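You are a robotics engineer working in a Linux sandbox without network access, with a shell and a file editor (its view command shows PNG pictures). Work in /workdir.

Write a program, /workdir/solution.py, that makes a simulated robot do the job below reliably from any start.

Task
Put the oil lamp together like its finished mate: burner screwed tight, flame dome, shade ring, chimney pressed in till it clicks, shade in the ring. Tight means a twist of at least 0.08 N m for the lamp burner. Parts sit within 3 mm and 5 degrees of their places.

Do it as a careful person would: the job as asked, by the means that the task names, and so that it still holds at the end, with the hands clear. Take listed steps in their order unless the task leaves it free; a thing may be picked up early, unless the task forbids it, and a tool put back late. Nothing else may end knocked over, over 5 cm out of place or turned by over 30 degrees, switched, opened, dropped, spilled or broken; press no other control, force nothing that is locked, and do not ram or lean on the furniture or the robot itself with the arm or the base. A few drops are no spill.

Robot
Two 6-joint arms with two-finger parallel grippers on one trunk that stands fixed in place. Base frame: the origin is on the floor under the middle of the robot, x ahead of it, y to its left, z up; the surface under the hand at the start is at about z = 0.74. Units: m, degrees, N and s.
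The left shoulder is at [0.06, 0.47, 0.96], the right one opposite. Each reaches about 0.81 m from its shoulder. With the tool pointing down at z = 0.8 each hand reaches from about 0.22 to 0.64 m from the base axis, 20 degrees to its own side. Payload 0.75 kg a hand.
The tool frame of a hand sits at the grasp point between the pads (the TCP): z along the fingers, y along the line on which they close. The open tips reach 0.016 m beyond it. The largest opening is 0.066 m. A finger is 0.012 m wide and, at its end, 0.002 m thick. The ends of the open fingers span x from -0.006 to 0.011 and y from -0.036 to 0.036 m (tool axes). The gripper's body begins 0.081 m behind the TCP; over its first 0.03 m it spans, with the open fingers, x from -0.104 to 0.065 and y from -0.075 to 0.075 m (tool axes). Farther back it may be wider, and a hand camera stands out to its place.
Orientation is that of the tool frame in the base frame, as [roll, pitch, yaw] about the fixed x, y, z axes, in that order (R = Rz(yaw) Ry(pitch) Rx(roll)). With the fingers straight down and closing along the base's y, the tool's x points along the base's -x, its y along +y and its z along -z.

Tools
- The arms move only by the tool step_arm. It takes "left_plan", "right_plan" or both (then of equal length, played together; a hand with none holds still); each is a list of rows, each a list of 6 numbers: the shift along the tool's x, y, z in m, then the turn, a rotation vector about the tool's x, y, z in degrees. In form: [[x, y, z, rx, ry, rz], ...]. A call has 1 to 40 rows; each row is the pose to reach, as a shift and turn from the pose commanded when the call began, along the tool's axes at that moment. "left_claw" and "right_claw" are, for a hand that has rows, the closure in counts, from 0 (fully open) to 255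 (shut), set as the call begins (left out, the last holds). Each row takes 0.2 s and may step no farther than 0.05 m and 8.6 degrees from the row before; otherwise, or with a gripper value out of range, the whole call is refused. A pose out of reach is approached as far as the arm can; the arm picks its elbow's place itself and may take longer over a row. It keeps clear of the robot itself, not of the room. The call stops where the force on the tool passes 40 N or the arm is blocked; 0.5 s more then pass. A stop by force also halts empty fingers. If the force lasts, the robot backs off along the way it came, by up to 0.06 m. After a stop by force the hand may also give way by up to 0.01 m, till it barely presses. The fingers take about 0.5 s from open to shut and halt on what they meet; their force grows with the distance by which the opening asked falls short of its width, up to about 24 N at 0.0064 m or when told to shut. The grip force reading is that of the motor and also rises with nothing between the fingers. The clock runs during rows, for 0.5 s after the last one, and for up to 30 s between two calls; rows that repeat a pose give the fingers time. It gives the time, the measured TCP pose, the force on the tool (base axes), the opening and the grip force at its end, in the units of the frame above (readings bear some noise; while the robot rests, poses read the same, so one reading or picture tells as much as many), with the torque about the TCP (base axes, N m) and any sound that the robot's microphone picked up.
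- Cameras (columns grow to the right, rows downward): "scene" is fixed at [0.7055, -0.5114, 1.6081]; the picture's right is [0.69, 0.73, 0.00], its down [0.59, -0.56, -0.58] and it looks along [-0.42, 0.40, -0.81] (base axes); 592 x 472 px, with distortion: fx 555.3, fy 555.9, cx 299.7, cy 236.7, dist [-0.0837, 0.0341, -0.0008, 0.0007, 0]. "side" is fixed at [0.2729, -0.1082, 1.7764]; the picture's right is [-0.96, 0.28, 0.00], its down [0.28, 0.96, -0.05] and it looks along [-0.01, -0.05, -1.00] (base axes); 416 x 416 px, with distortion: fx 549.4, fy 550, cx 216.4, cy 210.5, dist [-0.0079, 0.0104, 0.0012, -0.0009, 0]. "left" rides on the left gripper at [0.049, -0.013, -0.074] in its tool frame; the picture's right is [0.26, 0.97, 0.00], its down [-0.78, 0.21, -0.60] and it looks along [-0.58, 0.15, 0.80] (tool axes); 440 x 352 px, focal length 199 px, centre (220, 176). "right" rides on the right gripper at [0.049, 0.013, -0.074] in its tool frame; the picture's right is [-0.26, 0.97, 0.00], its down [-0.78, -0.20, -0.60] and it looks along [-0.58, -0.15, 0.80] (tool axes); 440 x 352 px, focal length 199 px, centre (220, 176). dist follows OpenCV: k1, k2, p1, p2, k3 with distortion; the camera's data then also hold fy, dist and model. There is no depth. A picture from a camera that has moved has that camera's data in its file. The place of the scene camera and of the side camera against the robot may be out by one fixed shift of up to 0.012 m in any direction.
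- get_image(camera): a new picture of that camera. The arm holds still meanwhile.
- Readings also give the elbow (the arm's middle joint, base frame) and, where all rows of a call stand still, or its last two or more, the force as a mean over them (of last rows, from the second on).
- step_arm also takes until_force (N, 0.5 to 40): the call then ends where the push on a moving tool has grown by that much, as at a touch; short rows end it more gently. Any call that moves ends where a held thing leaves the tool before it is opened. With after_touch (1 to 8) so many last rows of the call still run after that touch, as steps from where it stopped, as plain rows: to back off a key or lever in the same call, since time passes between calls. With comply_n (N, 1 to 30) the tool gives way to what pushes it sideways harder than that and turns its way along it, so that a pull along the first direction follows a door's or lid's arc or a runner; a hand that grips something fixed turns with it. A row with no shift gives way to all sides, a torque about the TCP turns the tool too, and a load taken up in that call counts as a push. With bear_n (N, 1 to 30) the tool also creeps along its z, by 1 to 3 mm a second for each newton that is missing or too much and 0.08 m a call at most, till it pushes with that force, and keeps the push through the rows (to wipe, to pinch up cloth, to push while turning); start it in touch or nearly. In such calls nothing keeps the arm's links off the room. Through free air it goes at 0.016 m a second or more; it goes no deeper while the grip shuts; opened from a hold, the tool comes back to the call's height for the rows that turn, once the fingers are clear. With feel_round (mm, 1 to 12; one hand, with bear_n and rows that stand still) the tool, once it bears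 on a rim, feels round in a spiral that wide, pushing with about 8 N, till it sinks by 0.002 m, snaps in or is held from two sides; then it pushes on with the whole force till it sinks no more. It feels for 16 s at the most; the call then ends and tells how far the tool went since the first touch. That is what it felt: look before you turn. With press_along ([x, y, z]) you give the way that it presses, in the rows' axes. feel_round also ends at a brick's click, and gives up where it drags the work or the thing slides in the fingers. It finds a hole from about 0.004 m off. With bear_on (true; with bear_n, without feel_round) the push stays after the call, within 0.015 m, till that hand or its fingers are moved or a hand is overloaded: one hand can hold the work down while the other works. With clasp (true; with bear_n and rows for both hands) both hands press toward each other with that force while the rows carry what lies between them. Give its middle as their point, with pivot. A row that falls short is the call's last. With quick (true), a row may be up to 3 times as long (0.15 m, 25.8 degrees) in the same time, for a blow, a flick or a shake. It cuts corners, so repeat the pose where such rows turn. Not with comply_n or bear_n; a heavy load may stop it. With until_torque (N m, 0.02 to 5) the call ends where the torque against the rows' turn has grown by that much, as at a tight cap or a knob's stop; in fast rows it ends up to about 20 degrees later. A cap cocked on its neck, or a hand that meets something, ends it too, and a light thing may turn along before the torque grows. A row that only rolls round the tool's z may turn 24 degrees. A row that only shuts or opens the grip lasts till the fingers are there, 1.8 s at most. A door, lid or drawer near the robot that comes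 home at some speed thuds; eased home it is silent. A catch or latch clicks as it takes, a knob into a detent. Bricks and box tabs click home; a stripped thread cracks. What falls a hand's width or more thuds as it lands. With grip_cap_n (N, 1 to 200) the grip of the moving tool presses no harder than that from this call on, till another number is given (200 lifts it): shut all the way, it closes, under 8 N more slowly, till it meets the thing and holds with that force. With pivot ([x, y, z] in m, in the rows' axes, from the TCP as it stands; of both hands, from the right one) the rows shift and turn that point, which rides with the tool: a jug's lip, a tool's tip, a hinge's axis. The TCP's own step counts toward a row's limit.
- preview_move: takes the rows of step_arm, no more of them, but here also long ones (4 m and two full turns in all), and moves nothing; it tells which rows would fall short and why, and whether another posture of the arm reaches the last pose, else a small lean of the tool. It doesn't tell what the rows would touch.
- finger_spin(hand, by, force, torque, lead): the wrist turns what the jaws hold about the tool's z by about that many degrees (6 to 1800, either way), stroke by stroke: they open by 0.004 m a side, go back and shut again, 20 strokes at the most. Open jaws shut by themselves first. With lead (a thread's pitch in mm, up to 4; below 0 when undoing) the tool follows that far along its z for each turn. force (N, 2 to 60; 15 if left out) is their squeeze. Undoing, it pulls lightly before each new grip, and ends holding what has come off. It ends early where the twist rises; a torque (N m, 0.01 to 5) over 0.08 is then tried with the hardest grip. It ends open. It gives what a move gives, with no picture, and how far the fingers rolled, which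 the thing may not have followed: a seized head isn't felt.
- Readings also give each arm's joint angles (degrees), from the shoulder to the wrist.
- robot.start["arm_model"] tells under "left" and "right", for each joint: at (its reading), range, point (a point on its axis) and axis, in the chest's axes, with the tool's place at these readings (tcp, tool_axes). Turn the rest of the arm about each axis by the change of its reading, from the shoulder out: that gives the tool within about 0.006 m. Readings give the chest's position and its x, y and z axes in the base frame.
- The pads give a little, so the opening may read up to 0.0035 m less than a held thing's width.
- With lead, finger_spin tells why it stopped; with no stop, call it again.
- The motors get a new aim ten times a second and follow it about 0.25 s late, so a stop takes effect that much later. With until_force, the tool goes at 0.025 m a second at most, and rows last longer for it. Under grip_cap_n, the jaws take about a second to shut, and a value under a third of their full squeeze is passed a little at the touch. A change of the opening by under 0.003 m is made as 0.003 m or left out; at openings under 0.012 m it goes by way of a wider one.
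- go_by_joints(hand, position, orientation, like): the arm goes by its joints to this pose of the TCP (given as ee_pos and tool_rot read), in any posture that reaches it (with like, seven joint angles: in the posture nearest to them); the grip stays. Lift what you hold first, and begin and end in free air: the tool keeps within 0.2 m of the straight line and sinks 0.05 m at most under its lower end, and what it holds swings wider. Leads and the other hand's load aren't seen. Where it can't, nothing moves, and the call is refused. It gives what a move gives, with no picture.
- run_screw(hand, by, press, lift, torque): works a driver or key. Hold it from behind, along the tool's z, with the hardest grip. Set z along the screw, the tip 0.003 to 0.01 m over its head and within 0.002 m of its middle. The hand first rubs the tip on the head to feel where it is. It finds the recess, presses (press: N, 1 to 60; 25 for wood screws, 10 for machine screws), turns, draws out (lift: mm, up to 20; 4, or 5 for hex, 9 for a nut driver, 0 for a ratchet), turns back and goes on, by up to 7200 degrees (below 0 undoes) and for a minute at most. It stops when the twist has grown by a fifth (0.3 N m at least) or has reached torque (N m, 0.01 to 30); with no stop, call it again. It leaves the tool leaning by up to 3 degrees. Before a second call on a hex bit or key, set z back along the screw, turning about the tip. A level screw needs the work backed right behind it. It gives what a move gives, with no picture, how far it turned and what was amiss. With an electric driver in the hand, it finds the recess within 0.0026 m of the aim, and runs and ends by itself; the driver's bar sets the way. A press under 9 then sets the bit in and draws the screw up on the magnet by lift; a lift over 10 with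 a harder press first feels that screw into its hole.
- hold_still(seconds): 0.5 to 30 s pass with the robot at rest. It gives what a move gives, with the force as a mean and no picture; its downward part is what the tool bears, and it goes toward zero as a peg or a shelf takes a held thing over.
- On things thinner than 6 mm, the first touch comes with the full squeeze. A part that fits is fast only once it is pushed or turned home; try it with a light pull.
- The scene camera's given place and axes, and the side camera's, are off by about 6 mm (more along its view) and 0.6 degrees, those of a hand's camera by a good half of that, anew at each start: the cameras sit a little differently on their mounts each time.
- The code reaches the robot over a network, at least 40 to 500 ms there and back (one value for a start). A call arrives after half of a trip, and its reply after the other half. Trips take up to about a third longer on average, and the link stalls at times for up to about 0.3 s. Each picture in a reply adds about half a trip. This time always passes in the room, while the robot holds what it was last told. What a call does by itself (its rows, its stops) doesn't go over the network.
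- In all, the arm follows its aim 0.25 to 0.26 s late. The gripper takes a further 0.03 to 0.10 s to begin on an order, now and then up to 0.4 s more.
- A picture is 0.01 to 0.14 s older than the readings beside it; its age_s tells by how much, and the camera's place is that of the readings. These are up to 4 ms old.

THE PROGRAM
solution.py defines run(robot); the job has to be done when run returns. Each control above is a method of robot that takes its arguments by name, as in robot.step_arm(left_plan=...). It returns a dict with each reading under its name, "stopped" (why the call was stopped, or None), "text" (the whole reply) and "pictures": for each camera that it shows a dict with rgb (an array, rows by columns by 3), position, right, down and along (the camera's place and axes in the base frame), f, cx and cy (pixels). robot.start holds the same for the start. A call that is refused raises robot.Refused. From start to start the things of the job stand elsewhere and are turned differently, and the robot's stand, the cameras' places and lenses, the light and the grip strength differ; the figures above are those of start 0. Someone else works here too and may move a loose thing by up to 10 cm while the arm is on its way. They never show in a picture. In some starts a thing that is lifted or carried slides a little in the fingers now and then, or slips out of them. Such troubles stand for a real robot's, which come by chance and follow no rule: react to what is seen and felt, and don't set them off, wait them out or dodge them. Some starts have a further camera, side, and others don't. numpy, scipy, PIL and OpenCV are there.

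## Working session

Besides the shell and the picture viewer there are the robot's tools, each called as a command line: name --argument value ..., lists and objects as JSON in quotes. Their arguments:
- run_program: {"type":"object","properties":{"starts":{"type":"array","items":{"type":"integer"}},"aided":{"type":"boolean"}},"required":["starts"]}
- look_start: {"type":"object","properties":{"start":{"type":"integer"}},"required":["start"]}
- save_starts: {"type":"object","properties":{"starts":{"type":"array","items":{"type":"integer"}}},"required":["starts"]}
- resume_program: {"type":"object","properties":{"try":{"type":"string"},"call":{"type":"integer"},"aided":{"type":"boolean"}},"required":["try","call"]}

Start 0 reads:
time: 0.0
left_ee_pos: [0.3529, -0.003, 0.9923]
left_tool_rot: [179.6, -0.2, 179.8]
left_wrist_force: [0.6, -0.8, 0.5]
left_ft_torque: [0.0, -0.02, 0.02]
left_finger_gap: 0.066
left_finger_force: 0.1
left_joint angles: [58.2, 52.3, 0.0, 19.1, 0.0, 109.1, 58.0]
left_elbow: [0.204, 0.2369, 1.096]
right_ee_pos: [0.3421, -0.2982, 1.0631]
right_tool_rot: [-179.6, -0.6, -179.9]
right_wrist_force: [-0.3, -1.1, -0.2]
right_ft_torque: [0.04, 0.02, 0.0]
right_finger_gap: 0.066
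right_finger_force: 0.0
right_joint angles: [31.4, -5.0, 0.0, 95.3, 0.0, 90.5, 31.2]
right_elbow: [0.0879, -0.4529, 1.2641]
chest position: [0.0001, -0.0001, 0.9601]
chest axes: [[1.0, 0.0, 0.0], [0.0, 1.0, 0.0], [0.0, 0.0, 1.0]]
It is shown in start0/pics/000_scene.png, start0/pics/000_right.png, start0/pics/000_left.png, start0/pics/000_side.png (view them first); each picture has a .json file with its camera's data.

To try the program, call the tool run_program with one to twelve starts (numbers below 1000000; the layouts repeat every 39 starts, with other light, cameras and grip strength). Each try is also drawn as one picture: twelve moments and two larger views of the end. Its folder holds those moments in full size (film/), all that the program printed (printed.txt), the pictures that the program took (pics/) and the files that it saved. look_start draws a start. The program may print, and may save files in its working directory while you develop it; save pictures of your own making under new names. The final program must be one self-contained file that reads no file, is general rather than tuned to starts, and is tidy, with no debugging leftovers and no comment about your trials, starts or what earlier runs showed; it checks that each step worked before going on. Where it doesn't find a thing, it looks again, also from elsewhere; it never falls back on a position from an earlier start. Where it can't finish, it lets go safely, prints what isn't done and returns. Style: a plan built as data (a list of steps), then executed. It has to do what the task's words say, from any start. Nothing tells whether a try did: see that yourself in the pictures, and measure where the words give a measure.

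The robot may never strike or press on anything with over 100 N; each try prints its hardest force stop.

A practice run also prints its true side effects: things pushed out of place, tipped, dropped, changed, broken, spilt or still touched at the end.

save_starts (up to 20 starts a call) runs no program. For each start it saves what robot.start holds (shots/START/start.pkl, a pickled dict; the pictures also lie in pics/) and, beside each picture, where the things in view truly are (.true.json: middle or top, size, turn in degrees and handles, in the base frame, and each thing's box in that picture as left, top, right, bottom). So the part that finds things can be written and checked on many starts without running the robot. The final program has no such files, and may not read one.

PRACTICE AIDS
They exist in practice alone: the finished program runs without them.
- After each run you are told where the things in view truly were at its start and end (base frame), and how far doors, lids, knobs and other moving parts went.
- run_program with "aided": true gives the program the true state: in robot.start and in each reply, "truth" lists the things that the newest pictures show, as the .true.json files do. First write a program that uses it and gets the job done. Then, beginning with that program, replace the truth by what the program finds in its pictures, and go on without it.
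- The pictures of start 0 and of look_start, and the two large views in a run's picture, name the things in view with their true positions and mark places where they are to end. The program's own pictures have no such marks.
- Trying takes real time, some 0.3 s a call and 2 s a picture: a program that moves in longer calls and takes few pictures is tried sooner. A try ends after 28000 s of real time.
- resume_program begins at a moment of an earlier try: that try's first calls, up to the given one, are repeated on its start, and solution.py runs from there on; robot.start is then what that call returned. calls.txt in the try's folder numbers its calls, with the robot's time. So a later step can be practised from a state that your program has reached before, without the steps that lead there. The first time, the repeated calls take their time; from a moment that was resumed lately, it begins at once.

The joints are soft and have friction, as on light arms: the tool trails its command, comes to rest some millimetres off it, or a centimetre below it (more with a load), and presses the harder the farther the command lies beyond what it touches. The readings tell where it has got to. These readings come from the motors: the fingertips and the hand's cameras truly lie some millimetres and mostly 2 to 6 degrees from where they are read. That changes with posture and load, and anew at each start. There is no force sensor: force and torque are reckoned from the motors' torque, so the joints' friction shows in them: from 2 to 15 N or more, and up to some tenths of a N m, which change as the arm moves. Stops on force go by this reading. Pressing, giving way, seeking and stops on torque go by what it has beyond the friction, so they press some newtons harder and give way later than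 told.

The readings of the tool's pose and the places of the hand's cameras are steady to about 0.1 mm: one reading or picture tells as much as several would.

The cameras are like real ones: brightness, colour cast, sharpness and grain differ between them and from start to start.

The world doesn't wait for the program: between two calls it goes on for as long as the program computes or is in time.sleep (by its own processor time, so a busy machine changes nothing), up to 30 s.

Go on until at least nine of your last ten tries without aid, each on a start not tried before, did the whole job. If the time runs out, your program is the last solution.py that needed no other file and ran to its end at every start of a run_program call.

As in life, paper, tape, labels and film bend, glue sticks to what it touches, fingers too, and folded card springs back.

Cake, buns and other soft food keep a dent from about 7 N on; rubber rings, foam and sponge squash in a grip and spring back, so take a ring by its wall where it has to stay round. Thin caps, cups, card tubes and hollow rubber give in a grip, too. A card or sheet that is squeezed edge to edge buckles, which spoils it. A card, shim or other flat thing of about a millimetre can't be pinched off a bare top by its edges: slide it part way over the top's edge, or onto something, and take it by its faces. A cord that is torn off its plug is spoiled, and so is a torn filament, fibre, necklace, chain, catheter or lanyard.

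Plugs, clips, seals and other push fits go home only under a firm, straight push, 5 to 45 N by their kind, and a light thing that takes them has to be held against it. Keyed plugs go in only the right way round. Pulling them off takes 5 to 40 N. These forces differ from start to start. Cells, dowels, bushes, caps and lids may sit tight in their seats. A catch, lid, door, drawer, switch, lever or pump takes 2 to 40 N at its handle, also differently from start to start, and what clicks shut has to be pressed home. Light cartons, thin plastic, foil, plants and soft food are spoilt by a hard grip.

```bash
cd /workdir; ls -laR . | head -60; for f in start0/pics/*.json; do echo $f; cat $f; echo; done; nproc; free -g; python3 -c "import cv2, scipy, numpy; print(cv2.__version__, scipy.__version__, numpy.__version__)"; python3 --version; pip list 2>/dev/null
```

```text
.:
total 16
drwxr-xr-x  4 agent agent 4096 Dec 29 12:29 .
drwxr-xr-x 22 root  root  4096 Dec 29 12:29 ..
drwxr-xr-x  2 agent agent 4096 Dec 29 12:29 pics
drwxr-xr-x  3 agent agent 4096 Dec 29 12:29 start0

./pics:
total 8
drwxr-xr-x 2 agent agent 4096 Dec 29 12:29 .
drwxr-xr-x 4 agent agent 4096 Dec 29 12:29 ..

./start0:
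total 12
drwxr-xr-x 3 agent agent 4096 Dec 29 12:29 .
drwxr-xr-x 4 agent agent 4096 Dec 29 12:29 ..
drwxr-xr-x 2 agent agent 4096 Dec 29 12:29 pics

./start0/pics:
total 1072
drwxr-xr-x 2 agent agent   4096 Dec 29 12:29 .
drwxr-xr-x 3 agent agent   4096 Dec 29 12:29 ..
-rw-r--r-- 1 agent agent    197 Jan  1  1970 000_left.json
-rw-r--r-- 1 agent agent 234456 Jan  1  1970 000_left.png
-rw-r--r-- 1 agent agent    200 Jan  1  1970 000_right.json
-rw-r--r-- 1 agent agent 181757 Jan  1  1970 000_right.png
-rw-r--r-- 1 agent agent    274 Jan  1  1970 000_scene.json
-rw-r--r-- 1 agent agent 388706 Jan  1  1970 000_scene.png
-rw-r--r-- 1 agent agent    277 Jan  1  1970 000_side.json
-rw-r--r-- 1 agent agent 258128 Jan  1  1970 000_side.png
start0/pics/000_left.json
{"position": [0.305, -0.0156, 1.0668], "right": [-0.2527, 0.9675, 0.0077], "down": [0.7787, 0.1988, 0.595], "along": [0.5742, 0.1564, -0.8037], "f": 198.6, "cx": 220.0, "cy": 176.0, "age_s": 0.111}
start0/pics/000_right.json
{"position": [0.2955, -0.285, 1.1374], "right": [0.2527, 0.9675, -0.0098], "down": [0.7827, -0.1984, 0.5899], "along": [0.5688, -0.1567, -0.8074], "f": 198.6, "cx": 220.0, "cy": 176.0, "age_s": 0.104}
start0/pics/000_scene.json
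{"position": [0.7055, -0.5114, 1.6081], "right": [0.6879, 0.7258, 0.0], "down": [0.5909, -0.56, -0.5808], "along": [-0.4216, 0.3995, -0.814], "f": 555.3, "cx": 299.7, "cy": 236.7, "fy": 555.9, "dist": [-0.0837, 0.0341, -0.0008, 0.0007, 0], "model": "radial", "age_s": 0.107}
start0/pics/000_side.json
{"position": [0.2729, -0.1082, 1.7764], "right": [-0.9603, 0.2791, 0.0], "down": [0.2787, 0.9592, -0.0479], "along": [-0.0134, -0.046, -0.9989], "f": 549.4, "cx": 216.4, "cy": 210.5, "fy": 550.0, "dist": [-0.0079, 0.0104, 0.0012, -0.0009, 0], "model": "radial", "age_s": 0.128}
2
               total        used        free      shared  buff/cache   available
Mem:               3           0           3           0           0           3
Swap:              0           0           0
4.12.0 1.16.1 2.3.5
Python 3.13.15
```

View /workdir/start0/pics/000_scene.png

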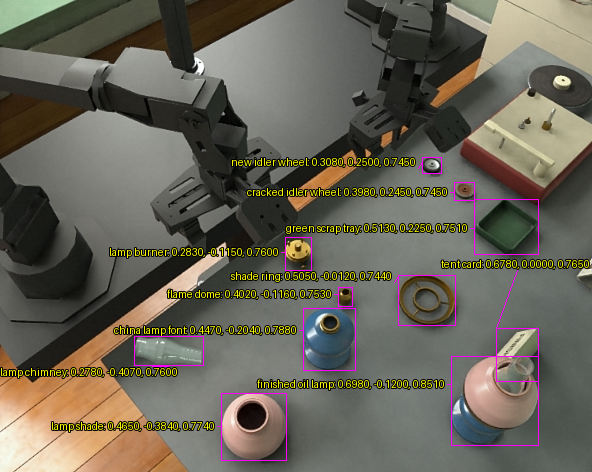

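View /workdir/start0/pics/000_side.png

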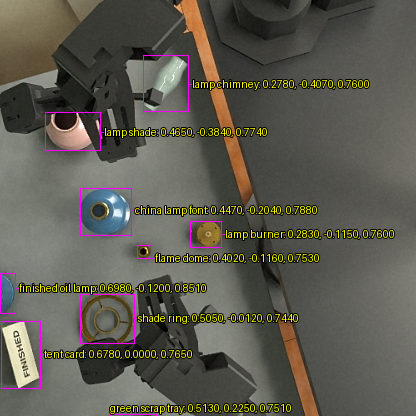

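View /workdir/start0/pics/000_left.png

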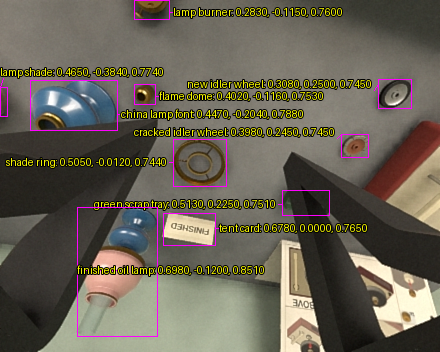

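View /workdir/start0/pics/000_right.png

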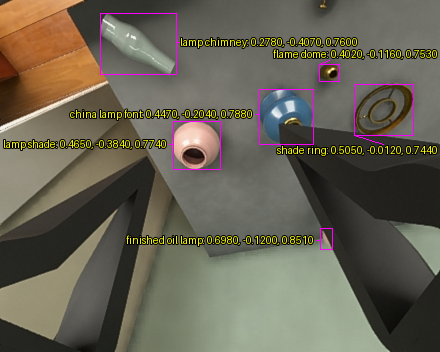

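save_starts --starts '[0,1,2,3,4,5,6,7,8,9,10,11,12,13,14,15,16,17,18,19]'

```text
shots/0: start.pkl, pics/000_scene.true.json, pics/000_right.true.json, pics/000_left.true.json, pics/000_side.true.json
shots/1: start.pkl, pics/000_scene.true.json, pics/000_right.true.json, pics/000_left.true.json, pics/000_side.true.json
shots/2: start.pkl, pics/000_scene.true.json, pics/000_right.true.json, pics/000_left.true.json, pics/000_side.true.json
shots/3: start.pkl, pics/000_scene.true.json, pics/000_right.true.json, pics/000_left.true.json, pics/000_side.true.json
shots/4: start.pkl, pics/000_scene.true.json, pics/000_right.true.json, pics/000_left.true.json, pics/000_side.true.json
shots/5: start.pkl, pics/000_scene.true.json, pics/000_right.true.json, pics/000_left.true.json, pics/000_side.true.json
shots/6: start.pkl, pics/000_scene.true.json, pics/000_right.true.json, pics/000_left.true.json, pics/000_side.true.json
shots/7: start.pkl, pics/000_scene.true.json, pics/000_right.true.json, pics/000_left.true.json, pics/000_side.true.json
shots/8: start.pkl, pics/000_scene.true.json, pics/000_right.true.json, pics/000_left.true.json, pics/000_side.true.json
shots/9: start.pkl, pics/000_scene.true.json, pics/000_right.true.json, pics/000_left.true.json, pics/000_side.true.json
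shots/10: start.pkl, pics/000_scene.true.json, pics/000_right.true.json, pics/000_left.true.json, pics/000_side.true.json
shots/11: start.pkl, pics/000_scene.true.json, pics/000_right.true.json, pics/000_left.true.json, pics/000_side.true.json
shots/12: start.pkl, pics/000_scene.true.json, pics/000_right.true.json, pics/000_left.true.json, pics/000_side.true.json
shots/13: start.pkl, pics/000_scene.true.json, pics/000_right.true.json, pics/000_left.true.json, pics/000_side.true.json
shots/14: start.pkl, pics/000_scene.true.json, pics/000_right.true.json, pics/000_left.true.json, pics/000_side.true.json
shots/15: start.pkl, pics/000_scene.true.json, pics/000_right.true.json, pics/000_left.true.json, pics/000_side.true.json
shots/16: start.pkl, pics/000_scene.true.json, pics/000_right.true.json, pics/000_left.true.json, pics/000_side.true.json
shots/17: start.pkl, pics/000_scene.true.json, pics/000_right.true.json, pics/000_left.true.json, pics/000_side.true.json
shots/18: start.pkl, pics/000_scene.true.json, pics/000_right.true.json, pics/000_left.true.json, pics/000_side.true.json
shots/19: start.pkl, pics/000_scene.true.json, pics/000_right.true.json, pics/000_left.true.json, pics/000_side.true.json
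```

```bash
cd /workdir; ls shots/0 shots/0/pics; cat shots/0/pics/000_scene.true.json; echo; python3 -c "
import pickle
s=pickle.load(open('shots/0/start.pkl','rb'))
for k,v in s.items():
    if k=='pictures':
        for c,p in v.items(): print(c,{kk:(vv.shape if kk=='rgb' else vv) for kk,vv in p.items()})
    else: print(k,':',v)
"
```

```text
shots/0:
pics
start.pkl

shots/0/pics:
000_left.json
000_left.png
000_left.true.json
000_right.json
000_right.png
000_right.true.json
000_scene.json
000_scene.png
000_scene.true.json
000_side.json
000_side.png
000_side.true.json
{"time_s": 0.0, "things": [{"name": "china lamp font", "centre": [0.447, -0.204, 0.788], "size": [0.082, 0.082, 0.096], "yaw": -74.0, "tilt": 0, "foot_top_z": [0.74, 0.836], "box": [303, 308, 355, 370]}, {"name": "flame dome", "centre": [0.402, -0.116, 0.753], "size": [0.025, 0.025, 0.027], "yaw": 82.0, "tilt": 0, "foot_top_z": [0.74, 0.767], "box": [338, 287, 352, 306]}, {"name": "shade ring", "centre": [0.505, -0.012, 0.744], "size": [0.101, 0.101, 0.009], "yaw": -53.0, "tilt": 0, "foot_top_z": [0.74, 0.749], "box": [398, 275, 455, 325]}, {"name": "lamp shade", "centre": [0.465, -0.384, 0.774], "size": [0.098, 0.098, 0.069], "yaw": -4.0, "tilt": 0, "foot_top_z": [0.74, 0.809], "box": [221, 393, 286, 460]}, {"name": "lamp burner", "centre": [0.283, -0.115, 0.76], "size": [0.058, 0.048, 0.04], "yaw": -24.0, "tilt": 0, "foot_top_z": [0.74, 0.78], "box": [285, 237, 311, 270]}, {"name": "lamp chimney", "centre": [0.278, -0.407, 0.76], "size": [0.043, 0.043, 0.108], "yaw": 40.0, "tilt": 97, "foot_top_z": [0.732, 0.788], "box": [134, 336, 203, 365]}, {"name": "cracked idler wheel", "centre": [0.398, 0.245, 0.745], "size": [0.04, 0.04, 0.01], "yaw": -90.0, "tilt": 0, "foot_top_z": [0.74, 0.75], "box": [454,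 182, 474, 200]}, {"name": "new idler wheel", "centre": [0.308, 0.25, 0.745], "size": [0.04, 0.04, 0.01], "yaw": -90.0, "tilt": 0, "foot_top_z": [0.74, 0.75], "box": [422, 157, 441, 173]}, {"name": "green scrap tray", "centre": [0.513, 0.225, 0.751], "size": [0.1, 0.085, 0.022], "yaw": -90.0, "tilt": 0, "foot_top_z": [0.74, 0.762], "box": [474, 199, 538, 254]}, {"name": "finished oil lamp", "centre": [0.698, -0.12, 0.851], "size": [0.1, 0.1, 0.222], "yaw": -120.0, "tilt": 0, "foot_top_z": [0.74, 0.962], "box": [451, 356, 538, 445]}, {"name": "tent card", "centre": [0.678, 0.0, 0.765], "size": [0.11, 0.044, 0.05], "yaw": -90.0, "tilt": 0, "foot_top_z": [0.74, 0.79], "box": [496, 328, 538, 381]}]}
stopped : None
text : time: 0.0
left_ee_pos: [0.3529, -0.003, 0.9923]
left_tool_rot: [179.6, -0.2, 179.8]
left_wrist_force: [0.6, -0.8, 0.5]
left_ft_torque: [0.0, -0.02, 0.02]
left_finger_gap: 0.066
left_finger_force: 0.1
left_joint angles: [58.2, 52.3, 0.0, 19.1, 0.0, 109.1, 58.0]
left_elbow: [0.204, 0.2369, 1.096]
right_ee_pos: [0.3421, -0.2982, 1.0631]
right_tool_rot: [-179.6, -0.6, -179.9]
right_wrist_force: [-0.3, -1.1, -0.2]
right_ft_torque: [0.04, 0.02, 0.0]
right_finger_gap: 0.066
right_finger_force: 0.0
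right_joint angles: [31.4, -5.0, 0.0, 95.3, 0.0, 90.5, 31.2]
right_elbow: [0.0879, -0.4529, 1.2641]
chest position: [0.0001, -0.0001, 0.9601]
chest axes: [[1.0, 0.0, 0.0], [0.0, 1.0, 0.0], [0.0, 0.0, 1.0]]
time : 0.0
left_ee_pos : [0.3529, -0.003, 0.9923]
left_tool_rot : [179.6, -0.2, 179.8]
left_wrist_force : [0.6, -0.8, 0.5]
left_ft_torque : [0.0, -0.02, 0.02]
left_finger_gap : 0.066
left_finger_force : 0.1
left_joint angles : [58.2, 52.3, 0.0, 19.1, 0.0, 109.1, 58.0]
left_elbow : [0.204, 0.2369, 1.096]
right_ee_pos : [0.3421, -0.2982, 1.0631]
right_tool_rot : [-179.6, -0.6, -179.9]
right_wrist_force : [-0.3, -1.1, -0.2]
right_ft_torque : [0.04, 0.02, 0.0]
right_finger_gap : 0.066
right_finger_force : 0.0
right_joint angles : [31.4, -5.0, 0.0, 95.3, 0.0, 90.5, 31.2]
right_elbow : [0.0879, -0.4529, 1.2641]
chest position : [0.0001, -0.0001, 0.9601]
chest axes : [[1.0, 0.0, 0.0], [0.0, 1.0, 0.0], [0.0, 0.0, 1.0]]
scene {'position': array([ 0.7055, -0.5114,  1.6081]), 'right': array([0.6879, 0.7258, 0.    ]), 'down': array([ 0.5909, -0.56  , -0.5808]), 'along': array([-0.4216,  0.3995, -0.814 ]), 'f': 555.3, 'cx': 299.7, 'cy': 236.7, 'fy': 555.9, 'dist': array([-0.0837,  0.0341, -0.0008,  0.0007,  0.    ]), 'model': 'radial', 'age_s': 0.107, 'rgb': (472, 592, 3)}
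right {'position': array([ 0.2955, -0.285 ,  1.1374]), 'right': array([ 0.2527,  0.9675, -0.0098]), 'down': array([ 0.7827, -0.1984,  0.5899]), 'along': array([ 0.5688, -0.1567, -0.8074]), 'f': 198.6, 'cx': 220.0, 'cy': 176.0, 'age_s': 0.104, 'rgb': (352, 440, 3)}
left {'position': array([ 0.305 , -0.0156,  1.0668]), 'right': array([-0.2527,  0.9675,  0.0077]), 'down': array([0.7787, 0.1988, 0.595 ]), 'along': array([ 0.5742,  0.1564, -0.8037]), 'f': 198.6, 'cx': 220.0, 'cy': 176.0, 'age_s': 0.111, 'rgb': (352, 440, 3)}
side {'position': array([ 0.2729, -0.1082,  1.7764]), 'right': array([-0.9603,  0.2791,  0.    ]), 'down': array([ 0.2787,  0.9592, -0.0479]), 'along': array([-0.0134, -0.046 , -0.9989]), 'f': 549.4, 'cx': 216.4, 'cy': 210.5, 'fy': 550.0, 'dist': array([-0.0079,  0.0104,  0.0012, -0.0009,  0.    ]), 'model': 'radial', 'age_s': 0.128, 'rgb': (416, 416, 3)}
arm_model : {'left': {'at': [58.24, 52.3, 0.0, 19.06, 0.04, 109.11, 57.96], 'range': [[-175.0, 175.0], [-104.0, 70.0], [0.0, 0.0], [2.0, 178.0], [-175.0, 175.0], [-105.0, 126.0], [-175.0, 175.0]], 'point': [[0.06, 0.47, -0.0481], [0.06, 0.47, 0.0], [0.06, 0.47, 0.0], [0.2041, 0.2372, 0.1363], [0.3039, 0.0761, 0.2003], [0.3538, -0.0045, 0.2322], [0.3533, -0.0038, 0.1275]], 'axis': [[0.0, 0.0, -1.0], [0.8502, 0.5264, 0.0], [0.0, 0.0, 0.0], [0.8502, 0.5264, 0.0], [-0.4988, 0.8056, -0.3197], [0.8503, 0.5262, -0.0006], [0.0048, -0.0066, 1.0]], 'slides': [False, False, False, False, False, False, False], 'tcp': [0.3529, -0.0032, 0.0325], 'tool_axes': [[-1.0, 0.0042, 0.004], [0.0042, 1.0, 0.0066], [-0.004, 0.0066, -1.0]]}, 'right': {'at': [31.36, -5.02, 0.0, 95.25, -0.04, 90.55, 31.18], 'range': [[-175.0, 175.0], [-104.0, 70.0], [0.0, 0.0], [2.0, 178.0], [-175.0, 175.0], [-105.0, 126.0], [-175.0, 175.0]], 'point':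 [[0.06, -0.47, -0.048], [0.06, -0.47, 0.0], [0.06, -0.47, 0.0], [0.0882, -0.4528, 0.3041], [0.259, -0.3487, 0.3033], [0.3444, -0.2967, 0.3028], [0.3432, -0.2975, 0.1981]], 'axis': [[0.0, 0.0, 1.0], [-0.5205, 0.8539, 0.0], [0.0, 0.0, 0.0], [-0.5205, 0.8539, 0.0], [0.8539, 0.5205, -0.004], [-0.5205, 0.8539, -0.0007], [-0.0113, -0.0077, -0.9999]], 'slides': [False, False, False, False, False, False, False], 'tcp': [0.3422, -0.2982, 0.1031], 'tool_axes': [[-0.9999, -0.0024, 0.0105], [-0.0024, 1.0, -0.0076], [-0.0105, -0.0077, -0.9999]]}}
```

```bash
cd /workdir; mkdir -p dev out; cat > dev/mont.py <<'E'
import pickle,sys,cv2,numpy as np
def load(i): return pickle.load(open(f'/workdir/shots/{i}/start.pkl','rb'))
if __name__=='__main__':
    cam=sys.argv[1]; ids=[int(a) for a in sys.argv[3:]]
    ims=[]
    for i in ids:
        s=load(i)
        if cam not in s['pictures']: continue
        im=s['pictures'][cam]['rgb'][...,::-1].copy()
        cv2.putText(im,str(i),(5,25),0,0.9,(0,255,255),2)
        ims.append(im)
    h=max(i.shape[0] for i in ims); w=max(i.shape[1] for i in ims)
    n=3
    out=np.zeros((h*((len(ims)+n-1)//n),w*n,3),np.uint8)
    for k,im in enumerate(ims): out[(k//n)*h:(k//n)*h+im.shape[0],(k%n)*w:(k%n)*w+im.shape[1]]=im
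    cv2.imwrite(sys.argv[2],out)
E
python3 dev/mont.py scene out/m1.png 0 1 2 3 4 5 6 7 8
python3 dev/mont.py scene out/m2.png 9 10 11 12 13 14 15 16 17
python3 - <<'E'
import json,glob,pickle,numpy as np
for i in range(20):
    th={}
    for f in glob.glob(f'/workdir/shots/{i}/pics/*.true.json'):
        for t in json.load(open(f))['things']: th[t['name']]=t
    s=pickle.load(open(f'/workdir/shots/{i}/start.pkl','rb'))
    print('---',i,list(s['pictures']), s['left_ee_pos'],s['right_ee_pos'],s['chest position'], s['pictures']['scene']['position'],s['pictures']['scene']['rgb'].shape)
    for n,t in th.items():
        if any(k in n for k in ('lamp','dome','shade','tent')): print('   ',n,t['centre'],t['size'],t['yaw'],t['tilt'],t['foot_top_z'])
    print('    others:',[n for n in th if not any(k in n for k in ('lamp','dome','shade','tent'))])
E
```

```text
--- 0 ['scene', 'right', 'left', 'side'] [0.3529, -0.003, 0.9923] [0.3421, -0.2982, 1.0631] [0.0001, -0.0001, 0.9601] [ 0.7055 -0.5114  1.6081] (472, 592, 3)
    china lamp font [0.447, -0.204, 0.788] [0.082, 0.082, 0.096] -74.0 0 [0.74, 0.836]
    flame dome [0.402, -0.116, 0.753] [0.025, 0.025, 0.027] 82.0 0 [0.74, 0.767]
    shade ring [0.505, -0.012, 0.744] [0.101, 0.101, 0.009] -53.0 0 [0.74, 0.749]
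    lamp shade [0.465, -0.384, 0.774] [0.098, 0.098, 0.069] -4.0 0 [0.74, 0.809]
    lamp burner [0.283, -0.115, 0.76] [0.058, 0.048, 0.04] -24.0 0 [0.74, 0.78]
    lamp chimney [0.278, -0.407, 0.76] [0.043, 0.043, 0.108] 40.0 97 [0.732, 0.788]
    finished oil lamp [0.698, -0.12, 0.851] [0.1, 0.1, 0.222] -120.0 0 [0.74, 0.962]
    tent card [0.678, 0.0, 0.765] [0.11, 0.044, 0.05] -90.0 0 [0.74, 0.79]
    others: ['cracked idler wheel', 'new idler wheel', 'green scrap tray']
--- 1 ['scene', 'right', 'left', 'side'] [0.3377, 0.1007, 0.9914] [0.3202, -0.1489, 1.0346] [0.0001, 0.0, 0.9602] [0.6906 0.4028 1.4926] (472, 592, 3)
    china lamp font [0.461, -0.105, 0.788] [0.082, 0.082, 0.096] -38.0 0 [0.74, 0.836]
    flame dome [0.521, -0.399, 0.753] [0.025, 0.025, 0.027] 136.0 0 [0.74, 0.767]
    shade ring [0.542, 0.056, 0.744] [0.101, 0.101, 0.009] 151.0 0 [0.74, 0.749]
    lamp shade [0.409, -0.284, 0.774] [0.098, 0.098, 0.069] 75.0 0 [0.74, 0.809]
    lamp burner [0.323, -0.049, 0.76] [0.058, 0.048, 0.04] 174.0 0 [0.74, 0.78]
    lamp chimney [0.609, -0.216, 0.76] [0.043, 0.043, 0.108] 142.0 97 [0.732, 0.788]
    others: ['new idler wheel', 'cracked idler wheel', 'green scrap tray']
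--- 2 ['scene', 'right', 'left', 'side'] [0.2834, 0.0546, 1.0499] [0.3441, -0.2364, 1.0729] [-0.0001, -0.0001, 0.9601] [0.6507 0.4861 1.3324] (472, 592, 3)
    china lamp font [0.298, -0.117, 0.788] [0.082, 0.082, 0.096] 28.0 0 [0.74, 0.836]
    flame dome [0.206, -0.004, 0.753] [0.025, 0.025, 0.027] 55.0 0 [0.74, 0.767]
    shade ring [0.379, 0.117, 0.744] [0.101, 0.101, 0.009] 180.0 0 [0.74, 0.749]
    lamp shade [0.508, -0.273, 0.774] [0.098, 0.098, 0.069] 86.0 0 [0.74, 0.809]
    lamp burner [0.492, -0.135, 0.76] [0.058, 0.048, 0.04] -76.0 0 [0.74, 0.78]
    lamp chimney [0.506, 0.012, 0.76] [0.043, 0.043, 0.108] -127.0 97 [0.732, 0.788]
    finished oil lamp [0.648, -0.02, 0.851] [0.1, 0.1, 0.222] -120.0 0 [0.74, 0.962]
    others: ['new idler wheel', 'cracked idler wheel', 'green scrap tray']
--- 3 ['scene', 'right', 'left', 'side'] [0.2846, -0.0399, 0.989] [0.3407, -0.4352, 1.1197] [0.0, -0.0, 0.96] [0.7288 0.5889 1.7692] (472, 592, 3)
    china lamp font [0.401, -0.389, 0.788] [0.082, 0.082, 0.096] 178.0 0 [0.74, 0.836]
    flame dome [0.335, -0.121, 0.753] [0.025, 0.025, 0.027] -24.0 0 [0.74, 0.767]
    shade ring [0.409, 0.076, 0.744] [0.101, 0.101, 0.009] -38.0 0 [0.74, 0.749]
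    lamp shade [0.275, -0.385, 0.774] [0.098, 0.098, 0.069] -94.0 0 [0.74, 0.809]
    lamp burner [0.396, -0.275, 0.76] [0.058, 0.048, 0.04] 65.0 0 [0.74, 0.78]
    lamp chimney [0.476, -0.127, 0.76] [0.043, 0.043, 0.108] -30.0 97 [0.732, 0.788]
    finished oil lamp [0.698, -0.12, 0.851] [0.1, 0.1, 0.222] -120.0 0 [0.74, 0.962]
    others: ['new idler wheel', 'cracked idler wheel', 'green scrap tray']
--- 4 ['scene', 'right', 'left', 'side'] [0.3358, 0.1065, 1.0136] [0.3383, -0.2448, 1.0179] [-0.0, -0.0, 0.9601] [0.748  0.4532 1.4   ] (472, 592, 3)
    china lamp font [0.552, -0.203, 0.788] [0.082, 0.082, 0.096] -50.0 0 [0.74, 0.836]
    flame dome [0.563, -0.294, 0.753] [0.025, 0.025, 0.027] -92.0 0 [0.74, 0.767]
    shade ring [0.592, 0.023, 0.744] [0.101, 0.101, 0.009] 130.0 0 [0.74, 0.749]
    lamp shade [0.39, -0.187, 0.774] [0.098, 0.098, 0.069] 157.0 0 [0.74, 0.809]
    lamp burner [0.408, -0.026, 0.76] [0.058, 0.048, 0.04] 5.0 0 [0.74, 0.78]
    lamp chimney [0.355, -0.391, 0.76] [0.043, 0.043, 0.108] 176.0 97 [0.725, 0.794]
    others: ['new idler wheel', 'cracked idler wheel', 'green scrap tray', 'portable record player']
--- 5 ['scene', 'right', 'left', 'side'] [0.3404, 0.0919, 0.9906] [0.2592, -0.1277, 1.0812] [0.0002, -0.0001, 0.9601] [ 0.2363 -0.6268  1.423 ] (472, 592, 3)
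    china lamp font [0.468, -0.117, 0.788] [0.082, 0.082, 0.096] -90.0 0 [0.74, 0.836]
    flame dome [0.529, 0.029, 0.753] [0.025, 0.025, 0.027] 158.0 0 [0.74, 0.767]
    shade ring [0.489, 0.143, 0.744] [0.101, 0.101, 0.009] -96.0 0 [0.74, 0.749]
    lamp shade [0.38, -0.236, 0.774] [0.098, 0.098, 0.069] -160.0 0 [0.74, 0.809]
    lamp burner [0.611, -0.09, 0.76] [0.058, 0.048, 0.04] -68.0 0 [0.74, 0.78]
    lamp chimney [0.578, -0.255, 0.76] [0.043, 0.043, 0.108] -42.0 97 [0.728, 0.792]
    finished oil lamp [0.748, 0.03, 0.851] [0.1, 0.1, 0.222] -120.0 0 [0.74, 0.962]
    others: ['new idler wheel', 'cracked idler wheel', 'green scrap tray']
--- 6 ['scene', 'right', 'left', 'side'] [0.2861, -0.0293, 0.9893] [0.311, -0.3777, 1.0272] [-0.0002, 0.0001, 0.9602] [0.6288 0.1401 1.6079] (472, 592, 3)
    china lamp font [0.469, -0.289, 0.788] [0.082, 0.082, 0.096] 93.0 0 [0.74, 0.836]
    flame dome [0.385, -0.303, 0.753] [0.025, 0.025, 0.027] 75.0 0 [0.74, 0.767]
    shade ring [0.361, 0.028, 0.744] [0.101, 0.101, 0.009] 160.0 0 [0.74, 0.749]
    lamp shade [0.46, -0.496, 0.774] [0.098, 0.098, 0.069] -96.0 0 [0.74, 0.809]
    lamp burner [0.306, -0.199, 0.76] [0.058, 0.048, 0.04] -10.0 0 [0.74, 0.78]
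    lamp chimney [0.431, -0.129, 0.76] [0.043, 0.043, 0.108] 102.0 97 [0.732, 0.788]
    finished oil lamp [0.648, -0.17, 0.851] [0.1, 0.1, 0.222] -120.0 0 [0.74, 0.962]
    tent card [0.628, -0.05, 0.765] [0.11, 0.044, 0.05] -90.0 0 [0.74, 0.79]
    others: ['new idler wheel', 'cracked idler wheel', 'green scrap tray']
--- 7 ['scene', 'right', 'left', 'side'] [0.3472, 0.0607, 1.0145] [0.3432, -0.2381, 1.0768] [-0.0002, -0.0001, 0.9599] [0.6502 0.4783 1.3198] (472, 592, 3)
    china lamp font [0.557, -0.243, 0.788] [0.082, 0.082, 0.096] 40.0 0 [0.74, 0.836]
    flame dome [0.429, -0.244, 0.753] [0.025, 0.025, 0.027] 129.0 0 [0.74, 0.767]
    shade ring [0.402, -0.031, 0.744] [0.101, 0.101, 0.009] -81.0 0 [0.74, 0.749]
    lamp shade [0.308, -0.25, 0.774] [0.098, 0.098, 0.069] -48.0 0 [0.74, 0.809]
    lamp burner [0.522, -0.068, 0.76] [0.058, 0.048, 0.04] -19.0 0 [0.74, 0.78]
    lamp chimney [0.243, 0.015, 0.76] [0.043, 0.043, 0.108] -11.0 97 [0.729, 0.79]
    finished oil lamp [0.648, 0.03, 0.851] [0.1, 0.1, 0.222] -120.0 0 [0.74, 0.962]
    tent card [0.628, 0.15, 0.765] [0.11, 0.044, 0.05] -90.0 0 [0.74, 0.79]
    others: ['green scrap tray', 'cracked idler wheel', 'new idler wheel']
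--- 8 ['scene', 'right', 'left', 'side'] [0.3388, 0.0992, 1.0237] [0.3494, -0.2287, 1.0621] [-0.0, 0.0001, 0.9601] [-0.44   -0.5444  1.7846] (472, 592, 3)
    china lamp font [0.276, -0.07, 0.788] [0.082, 0.082, 0.096] -52.0 0 [0.74, 0.836]
    flame dome [0.296, -0.169, 0.753] [0.025, 0.025, 0.027] -91.0 0 [0.74, 0.767]
    shade ring [0.43, 0.066, 0.744] [0.101, 0.101, 0.009] 109.0 0 [0.74, 0.749]
    lamp shade [0.297, -0.321, 0.774] [0.098, 0.098, 0.069] 139.0 0 [0.74, 0.809]
    lamp burner [0.424, -0.197, 0.76] [0.058, 0.048, 0.04] -24.0 0 [0.74, 0.78]
    lamp chimney [0.416, -0.089, 0.76] [0.043, 0.043, 0.108] 38.0 97 [0.732, 0.788]
    finished oil lamp [0.648, -0.07, 0.851] [0.1, 0.1, 0.222] -120.0 0 [0.74, 0.962]
    tent card [0.628, 0.05, 0.765] [0.11, 0.044, 0.05] -90.0 0 [0.74, 0.79]
    others: ['cracked idler wheel', 'green scrap tray', 'new idler wheel']
--- 9 ['scene', 'right', 'left', 'side'] [0.2749, 0.0898, 1.0566] [0.3295, -0.1244, 1.0471] [0.0001, -0.0001, 0.96] [0.5011 0.5799 1.3517] (472, 592, 3)
    china lamp font [0.35, -0.1, 0.788] [0.082, 0.082, 0.096] 177.0 0 [0.74, 0.836]
    flame dome [0.479, -0.103, 0.753] [0.025, 0.025, 0.027] -128.0 0 [0.74, 0.767]
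    shade ring [0.335, 0.163, 0.744] [0.101, 0.101, 0.009] 79.0 0 [0.74, 0.749]
    lamp shade [0.385, -0.251, 0.774] [0.098, 0.098, 0.069] -143.0 0 [0.74, 0.809]
    lamp burner [0.354, 0.039, 0.76] [0.058, 0.048, 0.04] 48.0 0 [0.74, 0.78]
    lamp chimney [0.518, -0.189, 0.76] [0.043, 0.043, 0.108] 23.0 97 [0.725, 0.795]
    finished oil lamp [0.648, 0.03, 0.851] [0.1, 0.1, 0.222] -120.0 0 [0.74, 0.962]
    others: ['new idler wheel', 'cracked idler wheel']
--- 10 ['scene', 'right', 'left', 'side'] [0.3149, 0.1607, 1.0832] [0.3405, -0.0901, 1.0325] [0.0001, -0.0001, 0.96] [0.5084 0.4162 1.5989] (472, 592, 3)
    china lamp font [0.385, -0.041, 0.788] [0.082, 0.082, 0.096] 100.0 0 [0.74, 0.836]
    flame dome [0.461, 0.096, 0.753] [0.025, 0.025, 0.027] 98.0 0 [0.74, 0.767]
    shade ring [0.383, 0.219, 0.744] [0.101, 0.101, 0.009] 4.0 0 [0.74, 0.749]
    lamp shade [0.288, -0.203, 0.774] [0.098, 0.098, 0.069] -153.0 0 [0.74, 0.809]
    lamp burner [0.235, 0.042, 0.76] [0.058, 0.048, 0.04] 135.0 0 [0.74, 0.78]
    lamp chimney [0.434, -0.263, 0.76] [0.043, 0.043, 0.108] -78.0 97 [0.725, 0.794]
    finished oil lamp [0.648, 0.03, 0.851] [0.1, 0.1, 0.222] -120.0 0 [0.74, 0.962]
    others: ['cracked idler wheel', 'new idler wheel', 'green scrap tray']
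--- 11 ['scene', 'right', 'left', 'side'] [0.3075, 0.1752, 1.105] [0.2119, -0.6865, 0.9901] [0.0, 0.0, 0.9599] [0.5619 0.3516 1.6153] (472, 592, 3)
    china lamp font [0.503, -0.01, 0.788] [0.082, 0.082, 0.096] -90.0 0 [0.74, 0.836]
    flame dome [0.617, -0.041, 0.753] [0.025, 0.025, 0.027] 61.0 0 [0.74, 0.767]
    shade ring [0.433, 0.116, 0.744] [0.101, 0.101, 0.009] 20.0 0 [0.74, 0.749]
    lamp shade [0.361, -0.268, 0.774] [0.098, 0.098, 0.069] 69.0 0 [0.74, 0.809]
    lamp burner [0.311, 0.058, 0.76] [0.058, 0.048, 0.04] -115.0 0 [0.74, 0.78]
    lamp chimney [0.563, -0.142, 0.76] [0.043, 0.043, 0.108] -32.0 97 [0.732, 0.788]
    others: ['new idler wheel', 'cracked idler wheel']
--- 12 ['scene', 'right', 'left', 'side'] [0.2758, 0.0861, 1.0561] [0.3095, -0.1698, 1.0945] [0.0, -0.0001, 0.96] [0.8082 0.7946 1.6276] (472, 592, 3)
    china lamp font [0.444, -0.029, 0.788] [0.082, 0.082, 0.096] -93.0 0 [0.74, 0.836]
    flame dome [0.531, 0.009, 0.753] [0.025, 0.025, 0.027] -66.0 0 [0.74, 0.767]
    shade ring [0.549, 0.132, 0.744] [0.101, 0.101, 0.009] -89.0 0 [0.74, 0.749]
    lamp shade [0.671, -0.19, 0.774] [0.098, 0.098, 0.069] -108.0 0 [0.74, 0.809]
    lamp burner [0.324, -0.094, 0.76] [0.058, 0.048, 0.04] 61.0 0 [0.74, 0.78]
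    lamp chimney [0.453, -0.139, 0.76] [0.043, 0.043, 0.108] -164.0 97 [0.732, 0.788]
    others: ['new idler wheel', 'cracked idler wheel']
--- 13 ['scene', 'right', 'left', 'side'] [0.2808, 0.067, 1.0485] [0.3532, -0.2225, 1.0398] [0.0002, -0.0001, 0.9599] [0.7396 0.2677 1.5191] (472, 592, 3)
    china lamp font [0.441, -0.18, 0.788] [0.082, 0.082, 0.096] 97.0 0 [0.74, 0.836]
    flame dome [0.448, -0.293, 0.753] [0.025, 0.025, 0.027] 102.0 0 [0.74, 0.767]
    shade ring [0.585, -0.031, 0.744] [0.101, 0.101, 0.009] 108.0 0 [0.74, 0.749]
    lamp shade [0.464, -0.432, 0.774] [0.098, 0.098, 0.069] 125.0 0 [0.74, 0.809]
    lamp burner [0.451, -0.055, 0.76] [0.058, 0.048, 0.04] -106.0 0 [0.74, 0.78]
    lamp chimney [0.622, -0.323, 0.76] [0.043, 0.043, 0.108] -176.0 97 [0.725, 0.794]
    finished oil lamp [0.748, -0.17, 0.851] [0.1, 0.1, 0.222] -120.0 0 [0.74, 0.962]
    others: ['new idler wheel', 'cracked idler wheel', 'green scrap tray']
--- 14 ['scene', 'right', 'left', 'side'] [0.3409, 0.09, 0.9911] [0.3574, -0.2156, 1.0577] [-0.0002, -0.0001, 0.9601] [0.8089 0.5252 1.3973] (472, 592, 3)
    china lamp font [0.376, -0.204, 0.788] [0.082, 0.082, 0.096] 26.0 0 [0.74, 0.836]
    flame dome [0.445, -0.327, 0.753] [0.025, 0.025, 0.027] 125.0 0 [0.74, 0.767]
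    shade ring [0.448, -0.002, 0.744] [0.101, 0.101, 0.009] 84.0 0 [0.74, 0.749]
    lamp shade [0.667, -0.201, 0.774] [0.098, 0.098, 0.069] 67.0 0 [0.74, 0.809]
    lamp burner [0.369, 0.148, 0.76] [0.058, 0.048, 0.04] 140.0 0 [0.74, 0.78]
    lamp chimney [0.534, -0.154, 0.76] [0.043, 0.043, 0.108] 104.0 97 [0.732, 0.788]
    finished oil lamp [0.748, -0.02, 0.851] [0.1, 0.1, 0.222] -120.0 0 [0.74, 0.962]
    tent card [0.728, 0.1, 0.765] [0.11, 0.044, 0.05] -90.0 0 [0.74, 0.79]
    others: ['new idler wheel', 'cracked idler wheel', 'green scrap tray']
--- 15 ['scene', 'right', 'left', 'side'] [0.3116, 0.168, 1.0934] [0.3318, -0.1189, 0.9919] [0.0001, -0.0, 0.9599] [0.7175 0.3769 1.4482] (472, 592, 3)
    china lamp font [0.398, -0.087, 0.788] [0.082, 0.082, 0.096] 80.0 0 [0.74, 0.836]
    flame dome [0.203, -0.233, 0.753] [0.025, 0.025, 0.027] -118.0 0 [0.74, 0.767]
    shade ring [0.487, 0.078, 0.744] [0.101, 0.101, 0.009] -90.0 0 [0.74, 0.749]
    lamp shade [0.466, -0.297, 0.774] [0.098, 0.098, 0.069] 66.0 0 [0.74, 0.809]
    lamp burner [0.357, 0.13, 0.76] [0.058, 0.048, 0.04] -128.0 0 [0.74, 0.78]
    lamp chimney [0.26, -0.122, 0.76] [0.043, 0.043, 0.108] -74.0 97 [0.725, 0.795]
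    finished oil lamp [0.648, -0.02, 0.851] [0.1, 0.1, 0.222] -120.0 0 [0.74, 0.962]
    tent card [0.628, 0.1, 0.765] [0.11, 0.044, 0.05] -90.0 0 [0.74, 0.79]
    others: ['cracked idler wheel', 'new idler wheel', 'green scrap tray']
--- 16 ['scene', 'right', 'left', 'side'] [0.3365, 0.1076, 1.0412] [0.2985, -0.1887, 1.0899] [-0.0001, 0.0001, 0.9602] [0.82   0.4342 1.4689] (472, 592, 3)
    china lamp font [0.48, -0.197, 0.788] [0.082, 0.082, 0.096] -5.0 0 [0.74, 0.836]
    flame dome [0.514, -0.094, 0.753] [0.025, 0.025, 0.027] 5.0 0 [0.74, 0.767]
    shade ring [0.543, 0.156, 0.744] [0.101, 0.101, 0.009] -30.0 0 [0.74, 0.749]
    lamp shade [0.345, -0.182, 0.774] [0.098, 0.098, 0.069] -174.0 0 [0.74, 0.809]
    lamp burner [0.312, -0.015, 0.76] [0.058, 0.048, 0.04] 6.0 0 [0.74, 0.78]
    lamp chimney [0.439, 0.014, 0.76] [0.043, 0.043, 0.108] -144.0 97 [0.732, 0.788]
    others: ['new idler wheel', 'cracked idler wheel']
--- 17 ['scene', 'right', 'left', 'side'] [0.2816, 0.0646, 1.0684] [0.3865, -0.256, 1.0198] [0.0001, -0.0001, 0.9601] [0.6811 0.2769 1.5657] (472, 592, 3)
    china lamp font [0.498, -0.167, 0.788] [0.082, 0.082, 0.096] 40.0 0 [0.74, 0.836]
    flame dome [0.362, -0.16, 0.753] [0.025, 0.025, 0.027] 81.0 0 [0.74, 0.767]
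    shade ring [0.532, 0.055, 0.744] [0.101, 0.101, 0.009] -175.0 0 [0.74, 0.749]
    lamp shade [0.354, -0.076, 0.774] [0.098, 0.098, 0.069] -1.0 0 [0.74, 0.809]
    lamp burner [0.384, 0.126, 0.76] [0.058, 0.048, 0.04] 130.0 0 [0.74, 0.78]
    lamp chimney [0.361, -0.35, 0.76] [0.043, 0.043, 0.108] 120.0 97 [0.73, 0.789]
    finished oil lamp [0.698, -0.07, 0.851] [0.1, 0.1, 0.222] -120.0 0 [0.74, 0.962]
    others: ['new idler wheel', 'cracked idler wheel']
--- 18 ['scene', 'right', 'left', 'side'] [0.288, 0.01, 1.0367] [0.3995, -0.3576, 1.0673] [0.0001, 0.0, 0.9598] [ 0.7187 -0.5766  1.5002] (472, 592, 3)
    china lamp font [0.412, -0.12, 0.788] [0.082, 0.082, 0.096] 24.0 0 [0.74, 0.836]
    flame dome [0.405, -0.476, 0.753] [0.025, 0.025, 0.027] 7.0 0 [0.74, 0.767]
    shade ring [0.382, 0.05, 0.744] [0.101, 0.101, 0.009] -135.0 0 [0.74, 0.749]
    lamp shade [0.466, -0.267, 0.774] [0.098, 0.098, 0.069] 164.0 0 [0.74, 0.809]
    lamp burner [0.268, -0.237, 0.76] [0.058, 0.048, 0.04] -109.0 0 [0.74, 0.78]
    lamp chimney [0.485, -0.425, 0.76] [0.043, 0.043, 0.108] -62.0 97 [0.723, 0.796]
    finished oil lamp [0.648, -0.12, 0.851] [0.1, 0.1, 0.222] -120.0 0 [0.74, 0.962]
    tent card [0.628, 0.0, 0.765] [0.11, 0.044, 0.05] -90.0 0 [0.74, 0.79]
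    others: ['new idler wheel', 'cracked idler wheel', 'green scrap tray']
--- 19 ['scene', 'right', 'left', 'side'] [0.3613, 0.2096, 1.0537] [0.2731, -0.0931, 1.0608] [-0.0003, 0.0001, 0.9601] [0.8557 0.2048 1.5472] (472, 592, 3)
    china lamp font [0.416, 0.055, 0.788] [0.082, 0.082, 0.096] -161.0 0 [0.74, 0.836]
    flame dome [0.577, -0.022, 0.753] [0.025, 0.025, 0.027] -150.0 0 [0.74, 0.767]
    shade ring [0.567, 0.086, 0.744] [0.101, 0.101, 0.009] 78.0 0 [0.74, 0.749]
    lamp shade [0.572, -0.341, 0.774] [0.098, 0.098, 0.069] -104.0 0 [0.74, 0.809]
    lamp burner [0.459, -0.097, 0.76] [0.058, 0.048, 0.04] -26.0 0 [0.74, 0.78]
    lamp chimney [0.584, -0.146, 0.76] [0.043, 0.043, 0.108] 55.0 97 [0.732, 0.788]
    others: ['new idler wheel', 'cracked idler wheel', 'green scrap tray', 'portable record player']
```

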